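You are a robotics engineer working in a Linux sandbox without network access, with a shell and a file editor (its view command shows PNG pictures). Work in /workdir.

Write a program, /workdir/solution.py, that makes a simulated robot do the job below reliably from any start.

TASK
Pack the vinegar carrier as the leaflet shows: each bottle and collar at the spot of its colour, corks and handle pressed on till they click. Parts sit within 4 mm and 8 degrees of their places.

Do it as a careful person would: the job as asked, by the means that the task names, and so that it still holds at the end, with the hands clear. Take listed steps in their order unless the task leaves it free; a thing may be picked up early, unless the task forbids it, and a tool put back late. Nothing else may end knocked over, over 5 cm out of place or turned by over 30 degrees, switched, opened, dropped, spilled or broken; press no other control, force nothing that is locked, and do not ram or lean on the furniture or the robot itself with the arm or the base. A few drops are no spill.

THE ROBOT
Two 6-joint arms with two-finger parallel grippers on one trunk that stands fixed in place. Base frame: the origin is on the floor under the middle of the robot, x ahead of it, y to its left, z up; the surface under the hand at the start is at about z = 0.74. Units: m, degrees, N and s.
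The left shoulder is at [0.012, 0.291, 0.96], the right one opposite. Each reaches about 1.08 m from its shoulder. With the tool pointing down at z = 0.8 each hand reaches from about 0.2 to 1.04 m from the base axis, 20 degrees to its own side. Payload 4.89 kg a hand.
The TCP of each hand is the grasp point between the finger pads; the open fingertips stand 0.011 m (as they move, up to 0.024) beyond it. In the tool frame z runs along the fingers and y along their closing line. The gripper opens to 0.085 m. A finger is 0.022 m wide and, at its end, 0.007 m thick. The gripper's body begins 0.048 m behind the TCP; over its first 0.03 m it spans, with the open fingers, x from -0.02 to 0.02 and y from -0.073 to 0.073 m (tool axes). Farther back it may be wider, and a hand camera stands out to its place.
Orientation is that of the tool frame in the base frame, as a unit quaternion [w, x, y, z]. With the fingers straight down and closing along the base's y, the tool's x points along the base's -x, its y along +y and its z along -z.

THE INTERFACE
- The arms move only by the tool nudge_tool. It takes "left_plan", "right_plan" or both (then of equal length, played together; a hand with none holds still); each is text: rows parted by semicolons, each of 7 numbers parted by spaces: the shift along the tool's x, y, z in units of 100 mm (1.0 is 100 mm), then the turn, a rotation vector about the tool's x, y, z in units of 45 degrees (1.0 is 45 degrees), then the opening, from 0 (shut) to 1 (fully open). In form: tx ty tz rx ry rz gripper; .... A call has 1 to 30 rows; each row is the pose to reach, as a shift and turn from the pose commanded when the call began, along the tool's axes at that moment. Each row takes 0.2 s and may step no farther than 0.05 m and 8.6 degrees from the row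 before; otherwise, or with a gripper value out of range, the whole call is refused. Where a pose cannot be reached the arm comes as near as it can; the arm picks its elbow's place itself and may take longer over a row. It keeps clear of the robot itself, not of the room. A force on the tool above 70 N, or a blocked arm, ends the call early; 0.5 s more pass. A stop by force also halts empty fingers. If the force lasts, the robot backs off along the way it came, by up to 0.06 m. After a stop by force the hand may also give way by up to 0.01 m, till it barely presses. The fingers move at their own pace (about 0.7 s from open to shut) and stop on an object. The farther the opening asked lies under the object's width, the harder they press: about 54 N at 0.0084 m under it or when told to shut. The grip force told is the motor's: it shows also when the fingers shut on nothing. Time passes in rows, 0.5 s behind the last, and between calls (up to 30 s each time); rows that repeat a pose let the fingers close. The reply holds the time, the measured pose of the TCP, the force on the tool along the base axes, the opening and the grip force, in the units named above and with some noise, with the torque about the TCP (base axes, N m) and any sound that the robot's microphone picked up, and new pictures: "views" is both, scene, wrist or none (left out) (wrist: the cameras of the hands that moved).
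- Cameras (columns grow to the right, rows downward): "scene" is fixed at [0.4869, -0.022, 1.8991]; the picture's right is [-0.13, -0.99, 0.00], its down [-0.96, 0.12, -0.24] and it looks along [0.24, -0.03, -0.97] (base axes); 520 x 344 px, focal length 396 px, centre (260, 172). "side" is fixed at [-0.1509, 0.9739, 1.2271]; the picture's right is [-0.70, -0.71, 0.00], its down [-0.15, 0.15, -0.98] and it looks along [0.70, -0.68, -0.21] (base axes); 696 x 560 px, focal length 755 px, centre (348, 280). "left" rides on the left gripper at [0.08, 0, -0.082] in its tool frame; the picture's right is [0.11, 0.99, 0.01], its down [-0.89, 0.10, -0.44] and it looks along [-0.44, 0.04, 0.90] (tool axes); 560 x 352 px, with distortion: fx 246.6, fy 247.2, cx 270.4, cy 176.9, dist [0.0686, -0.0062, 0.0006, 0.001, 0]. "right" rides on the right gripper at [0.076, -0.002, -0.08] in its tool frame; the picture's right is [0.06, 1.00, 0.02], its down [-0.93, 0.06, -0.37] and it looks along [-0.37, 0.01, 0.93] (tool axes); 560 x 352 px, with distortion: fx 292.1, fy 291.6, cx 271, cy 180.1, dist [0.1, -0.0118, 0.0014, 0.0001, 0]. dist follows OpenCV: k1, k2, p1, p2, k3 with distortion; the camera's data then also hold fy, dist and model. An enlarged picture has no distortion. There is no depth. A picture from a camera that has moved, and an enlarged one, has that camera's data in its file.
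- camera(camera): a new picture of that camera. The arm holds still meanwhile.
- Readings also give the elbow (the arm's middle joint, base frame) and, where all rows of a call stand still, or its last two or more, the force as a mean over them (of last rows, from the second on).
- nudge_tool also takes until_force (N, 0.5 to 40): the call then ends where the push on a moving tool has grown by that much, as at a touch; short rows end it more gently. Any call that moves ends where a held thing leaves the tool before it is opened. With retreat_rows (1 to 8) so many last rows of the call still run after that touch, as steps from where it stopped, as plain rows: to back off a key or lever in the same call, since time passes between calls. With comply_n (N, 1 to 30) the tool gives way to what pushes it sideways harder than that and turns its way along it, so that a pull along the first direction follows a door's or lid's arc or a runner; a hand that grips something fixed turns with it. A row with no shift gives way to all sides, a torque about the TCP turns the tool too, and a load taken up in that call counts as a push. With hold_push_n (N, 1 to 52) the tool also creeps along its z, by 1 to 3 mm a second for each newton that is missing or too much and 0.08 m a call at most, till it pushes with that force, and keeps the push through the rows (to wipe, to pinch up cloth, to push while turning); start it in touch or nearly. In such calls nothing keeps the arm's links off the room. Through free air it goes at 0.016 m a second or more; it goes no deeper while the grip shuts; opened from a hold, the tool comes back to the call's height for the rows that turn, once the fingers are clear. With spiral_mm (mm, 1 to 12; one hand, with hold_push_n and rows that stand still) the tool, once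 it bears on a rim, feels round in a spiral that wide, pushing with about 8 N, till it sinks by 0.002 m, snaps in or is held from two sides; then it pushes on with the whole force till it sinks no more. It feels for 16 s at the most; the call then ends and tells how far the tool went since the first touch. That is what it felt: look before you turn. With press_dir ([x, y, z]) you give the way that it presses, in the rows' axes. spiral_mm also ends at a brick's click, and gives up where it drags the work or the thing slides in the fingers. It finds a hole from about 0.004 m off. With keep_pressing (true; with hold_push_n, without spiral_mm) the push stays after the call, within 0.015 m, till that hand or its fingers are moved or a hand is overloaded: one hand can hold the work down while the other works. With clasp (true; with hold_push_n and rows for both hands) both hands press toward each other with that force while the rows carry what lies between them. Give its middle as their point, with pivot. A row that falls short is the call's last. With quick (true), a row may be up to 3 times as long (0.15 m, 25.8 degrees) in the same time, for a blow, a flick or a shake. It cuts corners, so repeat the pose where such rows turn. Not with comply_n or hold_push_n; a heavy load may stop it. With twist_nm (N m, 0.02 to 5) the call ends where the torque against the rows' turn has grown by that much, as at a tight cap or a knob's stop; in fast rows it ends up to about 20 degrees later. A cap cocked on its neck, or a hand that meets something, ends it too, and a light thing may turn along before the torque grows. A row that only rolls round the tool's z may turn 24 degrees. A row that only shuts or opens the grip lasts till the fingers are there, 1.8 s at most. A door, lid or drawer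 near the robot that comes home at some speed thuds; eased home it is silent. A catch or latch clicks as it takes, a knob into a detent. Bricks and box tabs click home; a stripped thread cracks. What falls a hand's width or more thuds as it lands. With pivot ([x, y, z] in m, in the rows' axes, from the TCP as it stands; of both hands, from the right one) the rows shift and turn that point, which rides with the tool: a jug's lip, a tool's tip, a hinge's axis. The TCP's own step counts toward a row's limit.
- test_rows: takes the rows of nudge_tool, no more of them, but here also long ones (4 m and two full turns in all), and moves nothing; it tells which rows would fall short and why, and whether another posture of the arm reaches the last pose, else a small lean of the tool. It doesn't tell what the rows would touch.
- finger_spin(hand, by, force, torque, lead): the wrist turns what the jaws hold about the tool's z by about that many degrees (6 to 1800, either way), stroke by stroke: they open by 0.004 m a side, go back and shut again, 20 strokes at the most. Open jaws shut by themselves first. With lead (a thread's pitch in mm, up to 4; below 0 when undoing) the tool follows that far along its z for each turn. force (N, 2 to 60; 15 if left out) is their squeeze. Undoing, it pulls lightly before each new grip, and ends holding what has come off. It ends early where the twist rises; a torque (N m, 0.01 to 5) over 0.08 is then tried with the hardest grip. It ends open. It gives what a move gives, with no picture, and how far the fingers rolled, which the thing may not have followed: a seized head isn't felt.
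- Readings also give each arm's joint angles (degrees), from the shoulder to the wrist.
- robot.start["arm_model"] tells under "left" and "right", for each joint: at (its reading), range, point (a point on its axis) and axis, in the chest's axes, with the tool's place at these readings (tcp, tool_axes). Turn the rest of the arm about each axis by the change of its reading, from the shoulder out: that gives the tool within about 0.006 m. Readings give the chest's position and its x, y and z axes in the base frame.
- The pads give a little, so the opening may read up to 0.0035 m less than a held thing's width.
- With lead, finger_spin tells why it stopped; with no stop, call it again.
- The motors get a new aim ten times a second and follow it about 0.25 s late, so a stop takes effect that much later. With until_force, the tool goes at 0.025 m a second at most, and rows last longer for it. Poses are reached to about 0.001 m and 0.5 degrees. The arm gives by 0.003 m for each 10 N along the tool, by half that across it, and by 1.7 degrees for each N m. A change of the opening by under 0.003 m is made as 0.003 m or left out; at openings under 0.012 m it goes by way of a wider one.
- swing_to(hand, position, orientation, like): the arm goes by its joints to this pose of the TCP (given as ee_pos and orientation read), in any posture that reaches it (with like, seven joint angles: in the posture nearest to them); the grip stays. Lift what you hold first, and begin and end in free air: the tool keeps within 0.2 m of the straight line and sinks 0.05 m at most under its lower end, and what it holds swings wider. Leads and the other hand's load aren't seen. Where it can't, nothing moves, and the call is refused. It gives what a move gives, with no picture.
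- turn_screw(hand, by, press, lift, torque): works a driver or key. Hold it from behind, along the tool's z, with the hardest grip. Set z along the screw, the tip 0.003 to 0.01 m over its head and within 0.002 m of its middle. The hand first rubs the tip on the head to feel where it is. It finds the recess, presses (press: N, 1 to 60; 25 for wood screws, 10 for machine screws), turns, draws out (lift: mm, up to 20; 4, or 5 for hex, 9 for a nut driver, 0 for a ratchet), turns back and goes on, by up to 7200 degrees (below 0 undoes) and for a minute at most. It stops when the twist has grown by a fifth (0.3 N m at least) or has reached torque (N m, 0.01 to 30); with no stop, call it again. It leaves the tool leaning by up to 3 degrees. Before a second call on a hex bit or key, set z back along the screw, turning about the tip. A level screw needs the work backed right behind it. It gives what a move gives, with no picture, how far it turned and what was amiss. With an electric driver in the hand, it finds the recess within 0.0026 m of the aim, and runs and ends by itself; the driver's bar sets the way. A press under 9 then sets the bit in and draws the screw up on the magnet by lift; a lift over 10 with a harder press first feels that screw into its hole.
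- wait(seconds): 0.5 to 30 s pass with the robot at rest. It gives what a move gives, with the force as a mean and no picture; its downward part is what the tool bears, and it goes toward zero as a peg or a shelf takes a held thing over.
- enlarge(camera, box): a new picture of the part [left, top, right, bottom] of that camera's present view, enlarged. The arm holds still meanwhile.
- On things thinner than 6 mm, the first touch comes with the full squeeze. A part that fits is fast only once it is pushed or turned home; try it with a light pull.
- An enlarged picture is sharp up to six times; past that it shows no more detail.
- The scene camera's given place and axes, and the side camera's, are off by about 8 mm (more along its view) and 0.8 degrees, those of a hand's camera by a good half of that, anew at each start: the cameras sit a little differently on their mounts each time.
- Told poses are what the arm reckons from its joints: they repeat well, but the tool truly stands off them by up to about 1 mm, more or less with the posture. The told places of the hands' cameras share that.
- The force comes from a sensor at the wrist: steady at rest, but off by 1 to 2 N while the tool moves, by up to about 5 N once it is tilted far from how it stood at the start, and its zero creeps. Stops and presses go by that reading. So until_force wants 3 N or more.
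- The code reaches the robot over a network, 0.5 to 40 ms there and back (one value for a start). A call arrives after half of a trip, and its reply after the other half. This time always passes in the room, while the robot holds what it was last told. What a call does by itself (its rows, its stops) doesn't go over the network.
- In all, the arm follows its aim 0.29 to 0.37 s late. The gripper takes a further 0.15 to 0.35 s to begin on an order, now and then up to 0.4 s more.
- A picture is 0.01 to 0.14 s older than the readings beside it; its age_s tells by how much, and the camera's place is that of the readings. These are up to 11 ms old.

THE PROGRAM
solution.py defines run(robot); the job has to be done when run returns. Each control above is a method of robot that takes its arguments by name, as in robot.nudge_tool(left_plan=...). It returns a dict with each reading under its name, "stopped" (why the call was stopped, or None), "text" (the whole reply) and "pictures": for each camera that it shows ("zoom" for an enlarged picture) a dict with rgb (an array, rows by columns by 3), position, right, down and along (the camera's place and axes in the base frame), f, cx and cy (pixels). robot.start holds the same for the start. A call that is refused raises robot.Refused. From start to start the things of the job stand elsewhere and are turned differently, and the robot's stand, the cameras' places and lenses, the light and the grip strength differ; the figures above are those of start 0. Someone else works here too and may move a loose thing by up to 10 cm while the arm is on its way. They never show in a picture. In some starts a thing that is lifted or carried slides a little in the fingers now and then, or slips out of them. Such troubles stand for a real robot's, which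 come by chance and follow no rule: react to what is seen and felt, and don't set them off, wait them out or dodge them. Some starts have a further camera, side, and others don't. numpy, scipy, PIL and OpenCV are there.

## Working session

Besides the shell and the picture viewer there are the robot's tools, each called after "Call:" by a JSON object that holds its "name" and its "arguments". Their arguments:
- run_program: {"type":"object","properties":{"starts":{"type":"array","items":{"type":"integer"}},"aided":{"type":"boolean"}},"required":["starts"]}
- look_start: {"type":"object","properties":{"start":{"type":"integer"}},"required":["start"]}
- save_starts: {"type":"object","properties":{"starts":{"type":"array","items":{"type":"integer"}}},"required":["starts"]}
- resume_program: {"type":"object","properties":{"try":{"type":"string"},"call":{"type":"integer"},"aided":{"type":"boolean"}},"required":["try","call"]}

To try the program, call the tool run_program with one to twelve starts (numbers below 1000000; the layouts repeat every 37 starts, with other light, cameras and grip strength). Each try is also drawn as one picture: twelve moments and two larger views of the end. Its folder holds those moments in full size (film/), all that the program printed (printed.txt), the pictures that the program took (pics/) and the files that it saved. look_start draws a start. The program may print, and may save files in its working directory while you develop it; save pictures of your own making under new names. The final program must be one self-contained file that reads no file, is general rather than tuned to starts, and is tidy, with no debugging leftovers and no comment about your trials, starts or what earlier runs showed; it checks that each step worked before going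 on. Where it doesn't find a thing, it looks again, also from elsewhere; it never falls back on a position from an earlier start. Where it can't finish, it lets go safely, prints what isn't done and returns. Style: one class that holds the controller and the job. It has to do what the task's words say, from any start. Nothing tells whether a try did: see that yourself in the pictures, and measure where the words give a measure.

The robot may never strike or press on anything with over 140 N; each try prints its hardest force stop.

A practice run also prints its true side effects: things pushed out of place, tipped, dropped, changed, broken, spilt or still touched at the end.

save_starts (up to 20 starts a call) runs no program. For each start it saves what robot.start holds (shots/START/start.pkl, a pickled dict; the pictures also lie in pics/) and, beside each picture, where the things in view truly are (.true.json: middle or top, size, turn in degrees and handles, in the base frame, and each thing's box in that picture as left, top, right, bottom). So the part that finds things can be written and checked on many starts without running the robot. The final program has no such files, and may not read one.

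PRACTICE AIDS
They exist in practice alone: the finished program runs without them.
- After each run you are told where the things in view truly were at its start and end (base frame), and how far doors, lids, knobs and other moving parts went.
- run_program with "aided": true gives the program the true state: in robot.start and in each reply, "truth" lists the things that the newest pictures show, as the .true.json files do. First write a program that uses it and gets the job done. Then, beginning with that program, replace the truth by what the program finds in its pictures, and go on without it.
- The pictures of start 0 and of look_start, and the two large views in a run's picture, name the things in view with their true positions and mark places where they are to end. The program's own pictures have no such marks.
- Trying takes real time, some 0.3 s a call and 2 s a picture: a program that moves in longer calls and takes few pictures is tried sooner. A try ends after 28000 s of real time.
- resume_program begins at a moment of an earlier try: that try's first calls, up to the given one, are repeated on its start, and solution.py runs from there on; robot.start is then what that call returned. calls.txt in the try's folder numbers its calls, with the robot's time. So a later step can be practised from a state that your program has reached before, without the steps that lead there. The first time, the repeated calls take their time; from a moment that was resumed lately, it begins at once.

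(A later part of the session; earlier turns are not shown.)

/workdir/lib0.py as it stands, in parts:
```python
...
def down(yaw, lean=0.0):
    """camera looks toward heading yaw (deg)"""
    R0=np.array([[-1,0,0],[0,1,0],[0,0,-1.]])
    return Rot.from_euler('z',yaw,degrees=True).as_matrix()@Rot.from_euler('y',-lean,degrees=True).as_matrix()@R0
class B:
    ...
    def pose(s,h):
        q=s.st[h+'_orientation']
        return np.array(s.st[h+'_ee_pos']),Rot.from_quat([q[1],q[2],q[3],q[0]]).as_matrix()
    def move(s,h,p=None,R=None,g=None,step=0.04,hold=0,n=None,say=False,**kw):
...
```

Call:
{"name": "run_program", "arguments": {"starts": [16], "aided": true}}

```text
start 16: the program ran to its end; ended at 240 s after 159 calls; force stops 0; side effects: vin collar yellow broken; picture: runs/004_start16/film.png
truly, at the start (base frame, m): bottle carrier middle [0.619, 0.056, 0.842], turned -81.0 degrees; raspberry vinegar bottle middle [0.739, 0.29, 0.818], turned -40.0 degrees; red neck collar middle [0.674, -0.229, 0.744], turned -79.0 degrees; tarragon vinegar bottle middle [0.637, 0.487, 0.818], turned 94.0 degrees; green neck collar middle [0.696, -0.17, 0.744], turned 117.0 degrees; honey vinegar bottle middle [0.563, 0.341, 0.818], turned -33.0 degrees; yellow neck collar middle [0.742, 0.038, 0.744], turned 14.0 degrees; cork stopper middle [0.512, 0.03, 0.75], turned 161.0 degrees; cork stopper middle [0.784, 0.076, 0.75], turned 9.0 degrees; cork stopper middle [0.855, -0.135, 0.75], turned 164.0 degrees; oak handle middle [0.77, -0.131, 0.744], turned -102.0 degrees
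truly, at the end (base frame, m): bottle carrier middle [0.642, 0.137, 0.842], turned -81.0 degrees; raspberry vinegar bottle middle [0.634, 0.197, 0.826], turned -37.0 degrees; red neck collar middle [0.633, 0.198, 0.88], turned -69.0 degrees; tarragon vinegar bottle middle [0.643, 0.138, 0.826], turned 91.0 degrees; green neck collar middle [0.334, 0.041, 0.752], turned -171.0 degrees; honey vinegar bottle middle [0.652, 0.077, 0.826], turned -34.0 degrees; yellow neck collar middle [0.65, 0.076, 0.912], turned 25.0 degrees; cork stopper middle [0.629, 0.196, 0.914], turned 133.0 degrees; cork stopper middle [0.644, 0.13, 0.917], turned 8.0 degrees; cork stopper middle [0.491, 0.039, 0.75], turned 41.0 degrees; oak handle middle [0.767, -0.057, 0.744], turned -102.0 degrees
34.2 | right_ee_pos: [0.6428, 0.1374, 0.9549] | right_orientation: [-0.007, 0.761, -0.649, 0.001] | right_wrist_force: [-1.4, -0.9, 29.2] | right_mean force: [-1.1, -0.96, 27.95] | right_torque: [-0.03, -0.07, -0.01] | right_opening: 0.0 | right_grip_force: 73.5 | right_joint angles: [34.1, 45.9, 0.0, 53.0, 99.7, 90.0, -64.9] | right joints allow a turn about the tool's z of: [240.0, -110.0] STOP: None
clock: 236.1 | right_ee_pos: [0.6428, 0.1376, 0.9547] | right_orientation: [-0.011, 0.761, -0.649, 0.003] | right_wrist_force: [-1.7, -1.9, 45.1] | right_mean force: [-2.1, -1.71, 42.29] | right_torque: [-0.02, -0.1, -0.01] | right_opening: 0.0 | right_grip_force: 73.8 | right_joint angles: [34.2, 45.7, 0.0, 53.6, 100.5, 90.0, -64.9] | right joints allow a turn about the tool's z of: [240.0, -110.0] STOP: None
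   T {'name': 'bottle carrier', 'centre': [0.642, 0.137, 0.842], 'size': [0.195, 0.064, 0.21], 'yaw': -81.0, 'tilt': 0, 'foot_top_z': [0.737, 0.947]}
   T {'name': 'raspberry vinegar bottle', 'centre': [0.634, 0.197, 0.826], 'size': [0.049, 0.049, 0.163], 'yaw': -37.0, 'tilt': 0, 'foot_top_z': [0.744, 0.908]}
   T {'name': 'red neck collar', 'centre': [0.633, 0.198, 0.88], 'size': [0.031, 0.031, 0.015], 'yaw': -69.0, 'tilt': 4, 'foot_top_z': [0.871, 0.888]}
   T {'name': 'tarragon vinegar bottle', 'centre': [0.643, 0.138, 0.826], 'size': [0.049, 0.049, 0.163], 'yaw': 91.0, 'tilt': 0, 'foot_top_z': [0.744, 0.908]}
   T {'name': 'green neck collar', 'centre': [0.334, 0.041, 0.752], 'size': [0.031, 0.031, 0.015], 'yaw': -171.0, 'tilt': 90, 'foot_top_z': [0.733, 0.771]}
   T {'name': 'honey vinegar bottle', 'centre': [0.652, 0.077, 0.826], 'size': [0.049, 0.049, 0.163], 'yaw': -34.0, 'tilt': 0, 'foot_top_z': [0.744, 0.908]}
   T {'name': 'yellow neck collar', 'centre': [0.65, 0.076, 0.912], 'size': [0.031, 0.031, 0.015], 'yaw': 25.0, 'tilt': 16, 'foot_top_z': [0.9, 0.924]}
   T {'name': 'cork stopper', 'centre': [0.629, 0.196, 0.914], 'size': [0.028, 0.028, 0.027], 'yaw': 133.0, 'tilt': 54, 'foot_top_z': [0.89, 0.938]}
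   T {'name': 'cork stopper', 'centre': [0.644, 0.13, 0.917], 'size': [0.028, 0.028, 0.027], 'yaw': 8.0, 'tilt': 86, 'foot_top_z': [0.901, 0.934]}
   T {'name': 'cork stopper', 'centre': [0.491, 0.039, 0.75], 'size': [0.028, 0.028, 0.027], 'yaw': 41.0, 'tilt': 180, 'foot_top_z': [0.737, 0.763]}
   T {'name': 'oak handle', 'centre': [0.767, -0.057, 0.744], 'size': [0.206, 0.023, 0.015], 'yaw': -102.0, 'tilt': 0, 'foot_top_z': [0.737, 0.752]}
```

```bash
cd /workdir; sed -E 's/(left|right)_//g; s/\| joint angles[^|]*//; s/\| (left|right) joints allow[^]]*\]//; s/\| orientation[^|]*//; s/\| torque[^|]*//; s/STOP: None//' runs/004_start16/printed.txt | grep -v "T {'name': 'bottle carrier', 'centre': \[0.642, 0.137"| cut -c1-330 | head -120
```

```text
clock: 9.6 | ee_pos: [0.6038, 0.1452, 0.9199] | wrist_force: [-0.2, 0.0, 0.5] | opening: 0.042 | grip_force: 0.0  
clock: 11.3 | ee_pos: [0.6038, 0.1458, 0.9199] | wrist_force: [-0.2, 0.2, 0.0] | mean force: [-0.24, 0.14, 0.35] | opening: 0.0112 | grip_force: 84.0  
clock: 13.6 | ee_pos: [0.6047, 0.1461, 0.9612] | wrist_force: [0.3, 0.4, -1.0] | mean force: [0.36, 0.23, -1.27] | opening: 0.0112 | grip_force: 84.0  
   T {'name': 'bottle carrier', 'centre': [0.621, 0.056, 0.883], 'size': [0.195, 0.064, 0.21], 'yaw': -81.0, 'tilt': 0, 'foot_top_z': [0.778, 0.988]}
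clock: 15.3 | ee_pos: [0.6244, 0.2271, 0.9621] | wrist_force: [-0.5, 0.1, -1.1] | opening: 0.0112 | grip_force: 83.1  
clock: 18.0 | ee_pos: [0.6249, 0.2268, 0.9201] | wrist_force: [0.3, 0.3, 0.3] | opening: 0.0112 | grip_force: 83.6  | stopped in row 2 (left hand): the force on the tool changed by as much as was asked; the commanded pose now lies on the row's line, as far along as the tool got STOP: stopped in row 2 (left hand): the force on th
== rasp
clock: 26.9 | ee_pos: [0.7388, 0.2896, 0.8981] | wrist_force: [-0.3, 0.7, -0.1] | mean force: [-0.13, 0.42, -0.06] | opening: 0.0232 | grip_force: 83.6  
clock: 29.6 | ee_pos: [0.7387, 0.2902, 1.1572] | wrist_force: [-0.1, 0.3, -6.7] | mean force: [-0.41, 0.54, -5.94] | opening: 0.0232 | grip_force: 83.9  
clock: 32.7 | ee_pos: [0.6322, 0.1956, 0.9778] | wrist_force: [0.0, 0.2, -6.2] | opening: 0.0232 | grip_force: 83.4  
   T {'name': 'raspberry vinegar bottle', 'centre': [0.632, 0.196, 0.898], 'size': [0.049, 0.049, 0.163], 'yaw': -38.0, 'tilt': 0, 'foot_top_z': [0.816, 0.98]}
[0.63278382 0.1951887  0.842     ]
clock: 36.7 | ee_pos: [0.6331, 0.196, 0.9059] | wrist_force: [-0.1, 0.3, -5.3] | opening: 0.0232 | grip_force: 83.7  | stopped in row 3 (left hand): the force on the tool changed by as much as was asked; the commanded pose now lies on the row's line, as far along as the tool got STOP: stopped in row 3 (left hand): the force on t
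   T {'name': 'raspberry vinegar bottle', 'centre': [0.633, 0.197, 0.826], 'size': [0.049, 0.049, 0.163], 'yaw': -37.0, 'tilt': 0, 'foot_top_z': [0.744, 0.908]}
== tarr
clock: 45.0 | ee_pos: [0.637, 0.487, 0.898] | wrist_force: [-1.0, 0.5, -0.1] | mean force: [-0.55, 0.53, -0.13] | opening: 0.0236 | grip_force: 83.0  
clock: 47.7 | ee_pos: [0.6369, 0.4871, 1.1572] | wrist_force: [-0.1, 0.6, -9.2] | mean force: [-0.58, 0.25, -8.34] | opening: 0.0236 | grip_force: 83.8  
clock: 53.7 | ee_pos: [0.6428, 0.1361, 0.9779] | wrist_force: [0.0, 0.3, -8.9] | opening: 0.0236 | grip_force: 83.6  
   T {'name': 'tarragon vinegar bottle', 'centre': [0.643, 0.136, 0.898], 'size': [0.049, 0.049, 0.163], 'yaw': 94.0, 'tilt': 0, 'foot_top_z': [0.816, 0.98]}
[0.642 0.137 0.842]
clock: 57.6 | ee_pos: [0.6427, 0.1368, 0.9056] | wrist_force: [0.1, 0.2, -7.8] | opening: 0.0236 | grip_force: 84.1  | stopped in row 3 (left hand): the force on the tool changed by as much as was asked; the commanded pose now lies on the row's line, as far along as the tool got STOP: stopped in row 3 (left hand): the force on t
   T {'name': 'tarragon vinegar bottle', 'centre': [0.643, 0.137, 0.826], 'size': [0.049, 0.049, 0.163], 'yaw': 94.0, 'tilt': 0, 'foot_top_z': [0.744, 0.908]}
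== honey
clock: 65.4 | ee_pos: [0.5627, 0.3415, 0.8976] | wrist_force: [0.5, 0.4, 0.1] | mean force: [0.35, 0.42, 0.22] | opening: 0.0232 | grip_force: 83.6  
clock: 68.1 | ee_pos: [0.5626, 0.3407, 1.1569] | wrist_force: [0.0, 0.7, -7.6] | mean force: [-0.53, 0.57, -6.49] | opening: 0.0232 | grip_force: 83.7  
clock: 73.7 | ee_pos: [0.6502, 0.0786, 0.9775] | wrist_force: [0.1, 0.7, -7.0] | opening: 0.0232 | grip_force: 83.9  
   T {'name': 'honey vinegar bottle', 'centre': [0.65, 0.077, 0.898], 'size': [0.049, 0.049, 0.163], 'yaw': -34.0, 'tilt': 0, 'foot_top_z': [0.816, 0.98]}
[0.65121618 0.0788113  0.842     ]
clock: 77.6 | ee_pos: [0.6512, 0.0785, 0.9056] | wrist_force: [0.0, -0.3, -5.1] | opening: 0.0232 | grip_force: 83.7  | stopped in row 2 (left hand): the force on the tool changed by as much as was asked; the commanded pose now lies on the row's line, as far along as the tool got STOP: stopped in row 2 (left hand): the force on 
   T {'name': 'honey vinegar bottle', 'centre': [0.652, 0.077, 0.826], 'size': [0.049, 0.049, 0.163], 'yaw': -34.0, 'tilt': 0, 'foot_top_z': [0.744, 0.908]}
== red n
clock: 92.8 | ee_pos: [0.6743, -0.2294, 0.7636] | wrist_force: [-0.2, 0.1, 1.4] | mean force: [-0.3, -0.05, 1.0] | opening: 0.0272 | grip_force: 83.4  
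clock: 94.9 | ee_pos: [0.6733, -0.2292, 1.0165] | wrist_force: [-0.2, 0.2, -0.6] | opening: 0.0272 | grip_force: 83.9  
clock: 99.0 | ee_pos: [0.6339, 0.1969, 0.9527] | wrist_force: [-0.2, 0.2, 0.2] | opening: 0.0272 | grip_force: 84.3  
clock: 100.7 | ee_pos: [0.6331, 0.1976, 0.9346] | wrist_force: [-0.3, -0.1, 1.6] | opening: 0.0272 | grip_force: 83.7  | stopped in row 1 (right hand): the force on the tool changed by as much as was asked; the commanded pose now lies on the row's line, as far along as the tool got STOP: stopped in row 1 (right hand): the force 
   T {'name': 'red neck collar', 'centre': [0.628, 0.196, 0.909], 'size': [0.031, 0.031, 0.015], 'yaw': -70.0, 'tilt': 31, 'foot_top_z': [0.893, 0.926]}
== green n
clock: 112.1 | ee_pos: [0.6959, -0.1704, 0.7635] | wrist_force: [0.1, 0.2, 1.7] | mean force: [-0.19, -0.05, 1.3] | opening: 0.0268 | grip_force: 83.7  
clock: 114.1 | ee_pos: [0.696, -0.1696, 1.0165] | wrist_force: [-0.2, -0.4, -0.6] | opening: 0.0268 | grip_force: 83.6  
clock: 117.5 | ee_pos: [0.6433, 0.1371, 0.9521] | wrist_force: [0.0, -0.2, 0.9] | opening: 0.0268 | grip_force: 84.2  
clock: 119.2 | ee_pos: [0.6436, 0.1372, 0.9343] | wrist_force: [-0.2, -0.2, 1.2] | opening: 0.0268 | grip_force: 84.0  | stopped in row 1 (right hand): the force on the tool changed by as much as was asked; the commanded pose now lies on the row's line, as far along as the tool got STOP: stopped in row 1 (right hand): the force 
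   T {'name': 'green neck collar', 'centre': [0.639, 0.13, 0.908], 'size': [0.031, 0.031, 0.015], 'yaw': 127.0, 'tilt': 46, 'foot_top_z': [0.887, 0.929]}
== yellow n
clock: 129.5 | ee_pos: [0.7424, 0.0383, 0.7634] | wrist_force: [-0.4, -0.2, 1.6] | mean force: [-0.09, -0.08, 1.32] | opening: 0.0248 | grip_force: 83.7  | heard: crack 
clock: 131.6 | ee_pos: [0.741, 0.0385, 1.016] | wrist_force: [-0.5, -0.2, 0.0] | opening: 0.0248 | grip_force: 83.9  
clock: 133.9 | ee_pos: [0.6517, 0.0776, 0.9522] | wrist_force: [-0.5, 0.2, 0.5] | opening: 0.0248 | grip_force: 83.4  
clock: 135.7 | ee_pos: [0.652, 0.0771, 0.9345] | wrist_force: [-0.3, 0.3, 1.5] | opening: 0.0248 | grip_force: 84.0  | stopped in row 1 (right hand): the force on the tool changed by as much as was asked; the commanded pose now lies on the row's line, as far along as the tool got STOP: stopped in row 1 (right hand): the force on
   T {'name': 'yellow neck collar', 'centre': [0.649, 0.074, 0.911], 'size': [0.031, 0.031, 0.015], 'yaw': 23.0, 'tilt': 23, 'foot_top_z': [0.897, 0.926]}
== cork [0.512, 0.03, 0.75]
clock: 145.5 | ee_pos: [0.512, 0.0295, 0.7754] | wrist_force: [0.0, -0.2, 0.7] | mean force: [0.06, -0.25, 0.87] | opening: 0.0276 | grip_force: 83.7  
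clock: 147.6 | ee_pos: [0.5117, 0.0302, 1.0175] | wrist_force: [-0.1, 0.2, -0.2] | opening: 0.0276 | grip_force: 83.1  
clock: 150.6 | ee_pos: [0.6329, 0.1969, 0.964] | wrist_force: [0.2, 0.2, 0.4] | opening: 0.0276 | grip_force: 84.0  
clock: 151.7 | ee_pos: [0.6332, 0.1971, 0.9617] | wrist_force: [-0.2, -0.1, 1.4] | opening: 0.0276 | grip_force: 83.6  | stopped in row 1 (right hand): the force on the tool changed by as much as was asked; the commanded pose now lies on the row's line, as far along as the tool got STOP: stopped in row 1 (right hand): the force 
clock: 153.6 | ee_pos: [0.6335, 0.1975, 0.9613] | wrist_force: [-0.8, -0.7, 9.3] | mean force: [-0.48, -0.66, 8.1] | opening: 0.0276 | grip_force: 83.1  
clock: 155.4 | ee_pos: [0.6334, 0.1975, 0.9611] | wrist_force: [-0.7, -0.9, 19.3] | mean force: [-0.56, -0.92, 17.58] | opening: 0.0276 | grip_force: 83.6  
clock: 157.3 | ee_pos: [0.6339, 0.1973, 0.9608] | wrist_force: [-1.3, -1.9, 28.7] | mean force: [-1.12, -1.27, 28.26] | opening: 0.0276 | grip_force: 83.7  
clock: 159.2 | ee_pos: [0.6335, 0.1986, 0.9477] | wrist_force: [-1.7, -0.9, 34.0] | mean force: [-1.64, -0.82, 33.76] | opening: 0.0276 | grip_force: 83.5  
   T {'name': 'cork stopper', 'centre': [0.629, 0.196, 0.914], 'size': [0.028, 0.028, 0.027], 'yaw': 132.0, 'tilt': 54, 'foot_top_z': [0.89, 0.938]}
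   T {'name': 'cork stopper', 'centre': [0.784, 0.076, 0.75], 'size': [0.028, 0.028, 0.027], 'yaw': 9.0, 'tilt': 0, 'foot_top_z': [0.737, 0.763]}
   T {'name': 'cork stopper', 'centre': [0.855, -0.135, 0.75], 'size': [0.028, 0.028, 0.027], 'yaw': 164.0, 'tilt': 0, 'foot_top_z': [0.737, 0.763]}
== cork [0.784, 0.076, 0.75]
clock: 170.2 | ee_pos: [0.7835, 0.0762, 0.7755] | wrist_force: [-0.4, -0.1, 0.5] | mean force: [-0.34, 0.0, 0.48] | opening: 0.0281 | grip_force: 83.9  
clock: 172.3 | ee_pos: [0.7821, 0.0756, 1.0076] | wrist_force: [0.1, 0.7, -0.3] | opening: 0.0281 | grip_force: 83.7 | right hand out of reach, approached as far as the arm can: row 7 (row 7: joint 3 at its end (1 is at the shoulder); short by 0.009 m and 0.0 degrees)  
clock: 174.9 | ee_pos: [0.6422, 0.1367, 0.9651] | wrist_force: [-0.4, 0.3, 0.7] | opening: 0.0281 | grip_force: 83.9  
clock: 176.0 | ee_pos: [0.6424, 0.1365, 0.9629] | wrist_force: [-0.2, 0.0, 1.9] | opening: 0.0281 | grip_force: 83.4  | stopped in row 1 (right hand): the force on the tool changed by as much as was asked; the commanded pose now lies on the row's line, as far along as the tool got STOP: stopped in row 1 (right hand): the force o
clock: 177.9 | ee_pos: [0.6428, 0.1367, 0.9624] | wrist_force: [-0.5, -0.5, 9.7] | mean force: [-0.63, -0.45, 8.16] | opening: 0.0281 | grip_force: 83.6  
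clock: 179.8 | ee_pos: [0.6431, 0.1369, 0.962] | wrist_force: [-1.0, -0.3, 19.3] | mean force: [-0.9, -0.43, 17.8] | opening: 0.0281 | grip_force: 83.2  
clock: 181.7 | ee_pos: [0.6433, 0.1385, 0.9563] | wrist_force: [-1.0, 3.1, 27.5] | mean force: [-0.48, 2.21, 25.0] | opening: 0.0284 | grip_force: 83.3  
clock: 183.5 | ee_pos: [0.6438, 0.1362, 0.9257] | wrist_force: [-1.2, -2.5, 27.9] | mean force: [-1.17, 2.16, 20.01] | opening: 0.0276 | grip_force: 83.8  
   T {'name': 'cork stopper', 'centre': [0.629, 0.196, 0.914], 'size': [0.028, 0.028, 0.027], 'yaw': 133.0, 'tilt': 54, 'foot_top_z': [0.89, 0.938]}
   T {'name': 'cork stopper', 'centre': [0.644, 0.129, 0.917], 'size': [0.028, 0.028, 0.027], 'yaw': 7.0, 'tilt': 80, 'foot_top_z': [0.899, 0.935]}
   T {'name': 'cork stopper', 'centre': [0.855, -0.135, 0.75], 'size': [0.028, 0.028, 0.027], 'yaw': 164.0, 'tilt': 0, 'foot_top_z': [0.737, 0.763]}
== cork [0.855, -0.135, 0.75]
clock: 195.3 | ee_pos: [0.8556, -0.1344, 0.7749] | wrist_force: [-0.6, 0.0, 0.5] | mean force: [-0.28, -0.18, 0.57] | opening: 0.0276 | grip_force: 83.6  
clock: 197.3 | ee_pos: [0.8531, -0.136, 1.0166] | wrist_force: [-0.4, -0.4, -0.7] | opening: 0.0276 | grip_force: 83.3  
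clock: 200.7 | ee_pos: [0.6521, 0.077, 0.9648] | wrist_force: [0.0, -0.3, 0.2] | opening: 0.0276 | grip_force: 83.5  
clock: 201.8 | ee_pos: [0.6527, 0.0773, 0.9617] | wrist_force: [-0.2, -0.4, 1.9] | opening: 0.0276 | grip_force: 83.4  | stopped in row 1 (right hand): the force on the tool changed by as much as was asked; the commanded pose now lies on the row's line, as far along as the tool got STOP: stopped in row 1 (right hand): the force 
clock: 203.7 | ee_pos: [0.653, 0.0776, 0.9613] | wrist_force: [-0.4, -0.8, 9.9] | mean force: [-0.09, -0.58, 7.9] | opening: 0.0276 | grip_force: 83.6  
clock: 205.6 | ee_pos: [0.653, 0.0773, 0.9611] | wrist_force: [-0.7, -0.6, 19.8] | mean force: [-0.24, -0.64, 18.02] | opening: 0.0276 | grip_force: 82.8  
clock: 207.4 | ee_pos: [0.6538, 0.0779, 0.9604] | wrist_force: [0.0, -0.6, 28.7] | mean force: [-0.67, -1.2, 27.53] | opening: 0.0276 | grip_force: 83.5  
clock: 209.3 | ee_pos: [0.6542, 0.0781, 0.946] | wrist_force: [-1.0, -0.5, 33.8] | mean force: [-0.02, -0.6, 33.29] | opening: 0.0276 | grip_force: 83.5  
   T {'name': 'cork stopper', 'centre': [0.629, 0.196, 0.914], 'size': [0.028, 0.028, 0.027], 'yaw': 133.0, 'tilt': 54, 'foot_top_z': [0.89, 0.938]}
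   T {'name': 'cork stopper', 'centre': [0.644, 0.129, 0.917], 'size': [0.028, 0.028, 0.027], 'yaw': 7.0, 'tilt': 79, 'foot_top_z': [0.898, 0.935]}
   T {'name': 'cork stopper', 'centre': [0.492, 0.037, 0.76], 'size': [0.028, 0.028, 0.027], 'yaw': 35.0, 'tilt': 161, 'foot_top_z': [0.742, 0.779]}
== handle
clock: 219.6 | ee_pos: [0.7701, -0.1303, 0.7729] | wrist_force: [0.2, 0.5, 1.3] | opening: 0.0467 | grip_force: 0.1  | stopped in row 2 (right hand): the force on the tool changed by as much as was asked; the commanded pose now lies on the row's line, as far along as the tool got STOP: stopped in row 2 (right hand): the force on
clock: 221.1 | ee_pos: [0.7697, -0.1301, 0.7729] | wrist_force: [0.0, -0.2, 0.2] | mean force: [-0.93, 0.02, 1.71] | opening: 0.0 | grip_force: 62.2  
clock: 223.1 | ee_pos: [0.7701, -0.1314, 1.0271] | wrist_force: [-0.1, -0.2, -0.6] | opening: 0.0 | grip_force: 62.1  
clock: 226.3 | ee_pos: [0.642, 0.1368, 0.9942] | wrist_force: [0.1, -0.5, 0.4] | opening: 0.0 | grip_force: 62.8  
clock: 228.6 | ee_pos: [0.642, 0.1372, 0.9557] | wrist_force: [-0.2, 1.3, 4.5] | opening: 0.0 | grip_force: 73.9  
clock: 230.4 | ee_pos: [0.6424, 0.1372, 0.9552] | wrist_force: [-0.5, -0.4, 9.2] | mean force: [-0.23, 0.09, 8.5] | opening: 0.0 | grip_force: 73.4  
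clock: 232.3 | ee_pos: [0.6424, 0.1375, 0.955] | wrist_force: [-0.7, -0.8, 20.1] | mean force: [-0.61, -0.72, 18.28] | opening: 0.0 | grip_force: 74.3  
clock: 234.2 | ee_pos: [0.6428, 0.1374, 0.9549] | wrist_force: [-1.4, -0.9, 29.2] | mean force: [-1.1, -0.96, 27.95] | opening: 0.0 | grip_force: 73.5  
clock: 236.1 | ee_pos: [0.6428, 0.1376, 0.9547] | wrist_force: [-1.7, -1.9, 45.1] | mean force: [-2.1, -1.71, 42.29] | opening: 0.0 | grip_force: 73.8  
   T {'name': 'raspberry vinegar bottle', 'centre': [0.634, 0.197, 0.826], 'size': [0.049, 0.049, 0.163], 'yaw': -37.0, 'tilt': 0, 'foot_top_z': [0.744, 0.908]}
   T {'name': 'red neck collar', 'centre': [0.633, 0.198, 0.88], 'size': [0.031, 0.031, 0.015], 'yaw': -69.0, 'tilt': 4, 'foot_top_z': [0.871, 0.888]}
   T {'name': 'tarragon vinegar bottle', 'centre': [0.643, 0.138, 0.826], 'size': [0.049, 0.049, 0.163], 'yaw': 91.0, 'tilt': 0, 'foot_top_z': [0.744, 0.908]}
   T {'name': 'green neck collar', 'centre': [0.334, 0.041, 0.752], 'size': [0.031, 0.031, 0.015], 'yaw': -171.0, 'tilt': 90, 'foot_top_z': [0.733, 0.771]}
   T {'name': 'honey vinegar bottle', 'centre': [0.652, 0.077, 0.826], 'size': [0.049, 0.049, 0.163], 'yaw': -34.0, 'tilt': 0, 'foot_top_z': [0.744, 0.908]}
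   T {'name': 'yellow neck collar', 'centre': [0.65, 0.076, 0.912], 'size': [0.031, 0.031, 0.015], 'yaw': 25.0, 'tilt': 16, 'foot_top_z': [0.9, 0.924]}
   T {'name': 'cork stopper', 'centre': [0.629, 0.196, 0.914], 'size': [0.028, 0.028, 0.027], 'yaw': 133.0, 'tilt': 54, 'foot_top_z': [0.89, 0.938]}
   T {'name': 'cork stopper', 'centre': [0.644, 0.13, 0.917], 'size': [0.028, 0.028, 0.027], 'yaw': 8.0, 'tilt': 86, 'foot_top_z': [0.901, 0.934]}
   T {'name': 'cork stopper', 'centre': [0.491, 0.039, 0.75], 'size': [0.028, 0.028, 0.027], 'yaw': 41.0, 'tilt': 180, 'foot_top_z': [0.737, 0.763]}
   T {'name': 'oak handle', 'centre': [0.767, -0.057, 0.744], 'size': [0.206, 0.023, 0.015], 'yaw': -102.0, 'tilt': 0, 'foot_top_z': [0.737, 0.752]}
```

View /workdir/runs/004_start16/film.png

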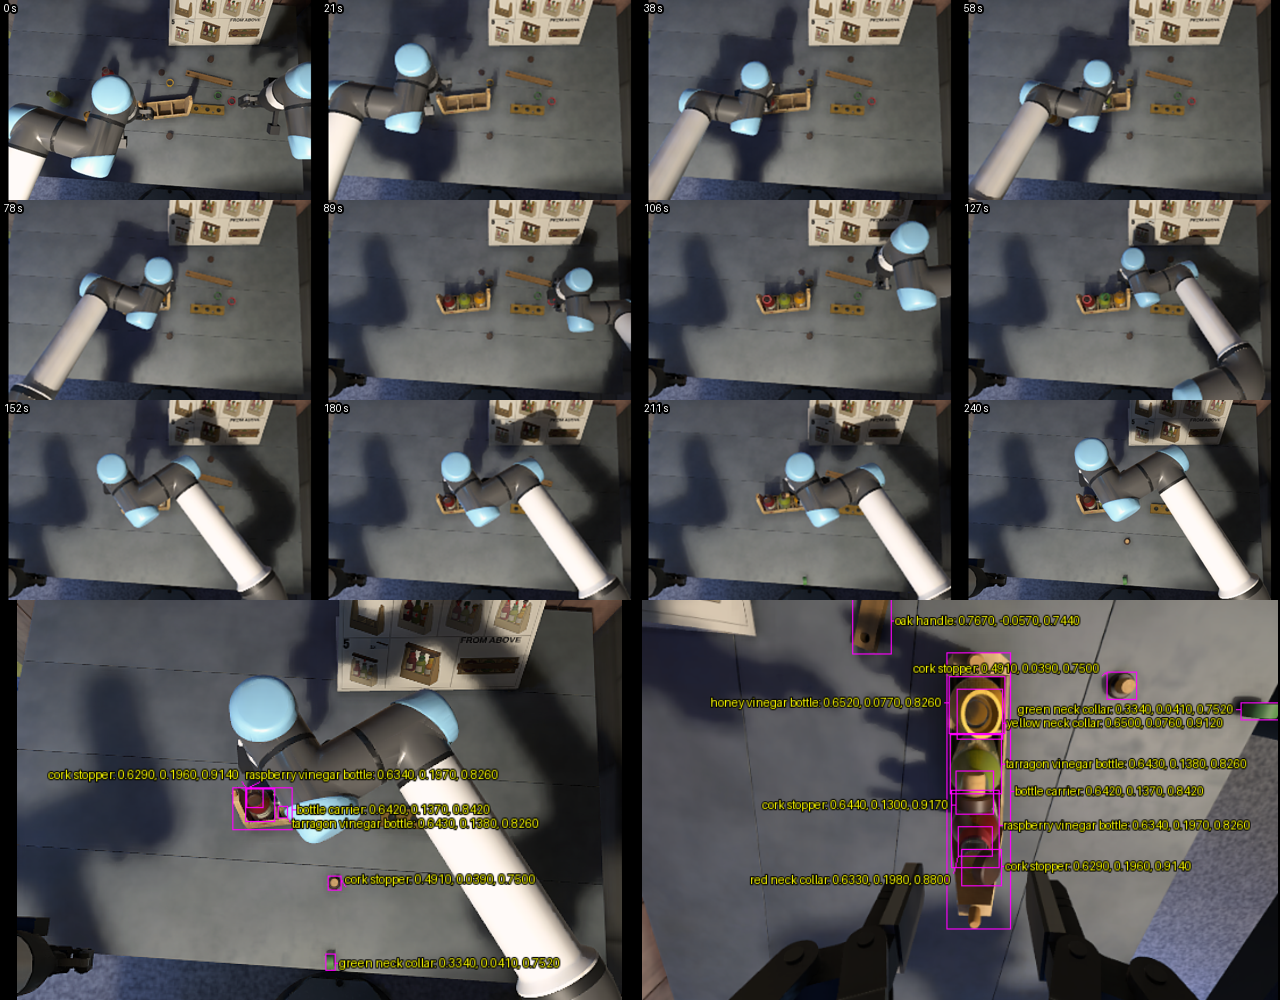

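```bash
cd /workdir; sed -n 44,62p runs/004_start16/calls.txt | cut -c1-160; grep -m2 -o "stopped in row.*" runs/004_start16/printed.txt | cut -c1-400
cat > e3.py <<'E'
def run(robot):
    b=B(robot); T=robot.camera(camera='scene')['truth']
    get=lambda n:[t for t in T if n in t['name']]
    z0=0.737; s=0.95; h='right'; yw=99
    at=lambda P,z:[P[0],P[1],z0+z]
    def tr(*names):
        r=robot.camera(camera=h)
        for t in r['truth']:
            if any(n in t['name'] for n in names): print('   T',t['name'],t['centre'],t['tilt'],t['foot_top_z'])
        return r['truth']
    def rep(tag):
        p,R=b.pose(h); r=b.st
        print(tag,'t',r['clock'],np.round(p*1000,1),np.round(Rot.from_matrix(R@down(yw).T).as_rotvec(degrees=True),2),'F',r[h+'_wrist_force'],'open',r[h+'_opening'],r[h+'_grip_force'],[l for l in r['text'].split('\n') if not l.startswith(('left','right_','chest','clock','right j'))])
    def fine(P):
        for k in range(4):
            b.move(h,P,down(yw)); rep('   fine %s'%np.round(np.array(P)*1000,1))
            if np.linalg.norm((b.pose(h)[0]-P)[:2])<0.00025: break
    Qs=[get(n)[0]['centre'] for n in ['rasp','tarr','honey']]
    print(Qs, list(robot.start.keys()))
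    for i,n in enumerate(['red n','green n','yellow n']):
        P=get(n)[0]['centre']; Q=Qs[i]
        print('==',n)
        b.move(h,at(P,0.30),down(yw),g=0.55)
        b.move(h,at(P,0.06),down(yw))
        fine(at(P,0.027))
        for w in [[32.5,32,31.5,31.2,31,30.7,30.4,30,30.7],[31.5,31,30.5,30.7],[30.7]][i]:
            b.move(h,g=38/85)
            b.move(h,g=w/85); rep('ask %.1f'%w)
        b.move(h,at(P,0.28),down(yw)); rep('lifted')
        b.move(h,at(Q,0.28),down(yw))
        fine(at(Q,0.180*s+0.027+0.004))
        tr(n)
        robot.enlarge(camera=h,box=[190,190,370,330])
        b.move(h,at(Q,0.135*s+0.027),down(yw),until_force=4,step=0.004); rep('down')
        b.move(h,g=0.5); b.move(h,at(Q,0.30),down(yw)); tr(n,'bottle')
    Qs=[[t for t in tr('xx') if n in t['name']][0]['centre'] for n in ['rasp','tarr','honey']]
    for i,t in enumerate(get('cork')):
        P=t['centre']; Q=Qs[i]
        print('== cork',P)
        b.move(h,at(P,0.27),down(yw),g=0.55)
        b.move(h,at(P,0.08),down(yw))
        fine(at(P,0.036))
        b.move(h,g=0); rep('grip')
        b.move(h,at(P,0.27),down(yw))
        b.move(h,at(Q,0.27),down(yw))
        fine(at(Q,0.180*s+0.036+0.004)); tr('cork')
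        robot.enlarge(camera=h,box=[190,190,370,330])
        b.move(h,at(Q,0.155*s+0.036),down(yw),until_force=5,step=0.004); rep('down')
        if i==0:
            for f in (10,20,30,45):
                b.move(h,n=6,hold_push_n=f); rep('push %d'%f)
        else:
            b.move(h,n=4,hold_push_n=45,spiral_mm=3); rep('spiral')
        b.move(h,g=0.55); b.move(h,at(Q,0.27),down(yw)); tr('cork')
    b.move(h,[0.7,-0.15,z0+0.29],down(yw))
    b.move(h,[0.77,-0.13,z0+0.15],down(yw))
    t=[t for t in tr('handle') if 'handle' in t['name']][0]; P=t['centre']; hy=t['yaw']%180
    c=get('carrier')[0]; Q=np.array(c['centre'])
    print('== handle'); yw=hy
    b.move(h,at(P,0.08),down(hy),g=0.55)
    t=[t for t in tr('handle') if 'handle' in t['name']][0]; P=t['centre']
    b.move(h,at(P,0.08),down(hy))
    fine(at(P,0.027))
    b.move(h,g=0); rep('grip')
    b.move(h,at(P,0.29),down(hy)); yw=c['yaw']%180
    b.move(h,at(Q,0.29),down(yw))
    fine(at(Q,0.221*s+0.027+0.005)); tr('handle','carrier')
    b.move(h,at(Q,0.2*s+0.027),down(yw),until_force=5,step=0.004); rep('down')
    for f in (10,20,30,45):
        b.move(h,n=6,hold_push_n=f); rep('push %d'%f)
    b.move(h,g=0.55); b.move(h,at(Q,0.32),down(yw)); tr('')
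E
cat lib0.py e3.py > solution.py
```

```text
44 73.7 s camera
45 77.6 s nudge_tool
46 79.1 s nudge_tool
47 80.5 s nudge_tool
48 80.5 s camera
49 83.8 s nudge_tool
50 83.8 s camera
51 87.3 s nudge_tool
52 89.3 s nudge_tool
53 91.4 s nudge_tool
54 92.8 s nudge_tool
55 94.9 s nudge_tool
56 97.9 s nudge_tool
57 99.0 s nudge_tool
58 99.0 s camera
59 99.0 s enlarge
60 100.7 s nudge_tool
61 102.2 s nudge_tool
62 103.5 s nudge_tool
stopped in row 2 (left hand): the force on the tool changed by as much as was asked; the commanded pose now lies on the row's line, as far along as the tool got STOP: stopped in row 2 (left hand): the force on the tool changed by as much as was asked; the commanded pose now lies on the row's line, as far along as the tool got
stopped in row 3 (left hand): the force on the tool changed by as much as was asked; the commanded pose now lies on the row's line, as far along as the tool got STOP: stopped in row 3 (left hand): the force on the tool changed by as much as was asked; the commanded pose now lies on the row's line, as far along as the tool got
```

Call:
{"name": "resume_program", "arguments": {"try": "004_start16", "call": 50, "aided": true}}

```text
start 16: the program ran to its end; ended at 312 s after 162 calls; force stops 0; side effects: none; picture: runs/005_start16/film.png
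truly, at the start (base frame, m): bottle carrier middle [0.619, 0.056, 0.842], turned -81.0 degrees; raspberry vinegar bottle middle [0.739, 0.29, 0.818], turned -40.0 degrees; red neck collar middle [0.674, -0.229, 0.744], turned -79.0 degrees; tarragon vinegar bottle middle [0.637, 0.487, 0.818], turned 94.0 degrees; green neck collar middle [0.696, -0.17, 0.744], turned 117.0 degrees; honey vinegar bottle middle [0.563, 0.341, 0.818], turned -33.0 degrees; yellow neck collar middle [0.742, 0.038, 0.744], turned 14.0 degrees; cork stopper middle [0.512, 0.03, 0.75], turned 161.0 degrees; cork stopper middle [0.784, 0.076, 0.75], turned 9.0 degrees; cork stopper middle [0.855, -0.135, 0.75], turned 164.0 degrees; oak handle middle [0.77, -0.131, 0.744], turned -102.0 degrees
truly, at the end (base frame, m): bottle carrier middle [0.642, 0.137, 0.842], turned -81.0 degrees; raspberry vinegar bottle middle [0.634, 0.197, 0.826], turned -37.0 degrees; red neck collar middle [0.633, 0.198, 0.879], turned -76.0 degrees; tarragon vinegar bottle middle [0.643, 0.137, 0.826], turned 94.0 degrees; green neck collar middle [0.696, -0.17, 0.744], turned 117.0 degrees; honey vinegar bottle middle [0.652, 0.077, 0.826], turned -34.0 degrees; yellow neck collar middle [0.652, 0.077, 0.879], turned 15.0 degrees; cork stopper middle [0.634, 0.198, 0.907], turned 162.0 degrees; cork stopper middle [0.643, 0.137, 0.907], turned 8.0 degrees; cork stopper middle [0.856, -0.061, 0.75], turned 153.0 degrees; oak handle middle [0.642, 0.137, 0.939], turned -81.0 degrees
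2  0.03 -0.09] F [0.1, -0.2, -0.2] open 0.0472 0.0 []
   fine [ 770. -131.  764.] t 290.9 [ 770.1 -131.1  764.4] [-0.32  0.03 -0.09] F [-0.3, 0.2, 0.5] open 0.0472 0.1 []
grip t 293.0 [ 770.  -131.1  764.6] [-0.07  0.09 -0.09] F [-0.5, 0.9, 0.9] open 0.0228 83.5 []
   fine [642. 137. 979.] t 298.6 [642.2 137.  979.2] [ 0.01 -0.16  0.24] F [-0.3, 0.1, -0.1] open 0.0228 83.6 []
   T bottle carrier [0.641, 0.136, 0.842] 0 [0.737, 0.947]
   T oak handle [0.641, 0.137, 0.959] 0 [0.951, 0.967]
clock: 300.7 | right_ee_pos: [0.6425, 0.1366, 0.9606] | right_orientation: [0.0, 0.76, -0.649, -0.002] | right_wrist_force: [-0.2, -0.4, 1.2] | right_torque: [0.01, -0.02, 0.0] | right_opening: 0.0228 | right_grip_force: 84.0 | right_joint angles: [34.0, 46.0, 0.0, 51.7, 97.7, 89.7, -65.0] | right joints allow a turn about the tool's z of: [240.0, -110.0] | stopped in row 7 (right hand): the force on the tool changed by as much as was asked; the commanded pose now lies on the row's line, as far along as the tool got STOP: stopped in row 7 (right hand): the force on the tool changed by as much as was asked; the commanded pose now lies on the row's line, as far along as the tool got
down t 300.7 [642.5 136.6 960.6] [0.15 0.17 0.01] F [-0.2, -0.4, 1.2] open 0.0228 84.0 ["stopped in row 7 (right hand): the force on the tool changed by as much as was asked; the commanded pose now lies on the row's line, as far along as the tool got"]
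push 10 t 302.6 [642.6 136.6 960.3] [0.32 0.03 0.01] F [-0.8, -1.1, 9.5] open 0.0228 83.4 []
push 20 t 304.4 [642.5 136.7 960.2] [0.32 0.03 0.01] F [-0.2, -1.6, 18.6] open 0.0228 83.8 []
push 30 t 306.3 [642.7 136.6 959.3] [ 0.42 -0.21  0.08] F [-4.0, -3.9, 29.1] open 0.0228 83.7 ['heard: snap']
push 45 t 308.2 [643.  137.2 952.3] [ 0.35 -0.3   0.01] F [-4.8, -4.6, 40.9] open 0.0228 83.6 []
   T bottle carrier [0.642, 0.137, 0.842] 0 [0.737, 0.946]
   T raspberry vinegar bottle [0.634, 0.197, 0.826] 0 [0.744, 0.908]
   T red neck collar [0.633, 0.198, 0.879] 1 [0.871, 0.887]
   T tarragon vinegar bottle [0.643, 0.137, 0.826] 0 [0.744, 0.908]
   T green neck collar [0.696, -0.17, 0.744] 0 [0.737, 0.752]
   T honey vinegar bottle [0.652, 0.077, 0.826] 0 [0.744, 0.908]
   T yellow neck collar [0.652, 0.077, 0.879] 1 [0.871, 0.887]
   T cork stopper [0.634, 0.198, 0.907] 0 [0.894, 0.92]
   T cork stopper [0.643, 0.137, 0.907] 0 [0.894, 0.92]
   T cork stopper [0.856, -0.061, 0.75] 0 [0.737, 0.763]
   T oak handle [0.642, 0.137, 0.939] 0 [0.931, 0.947]
```

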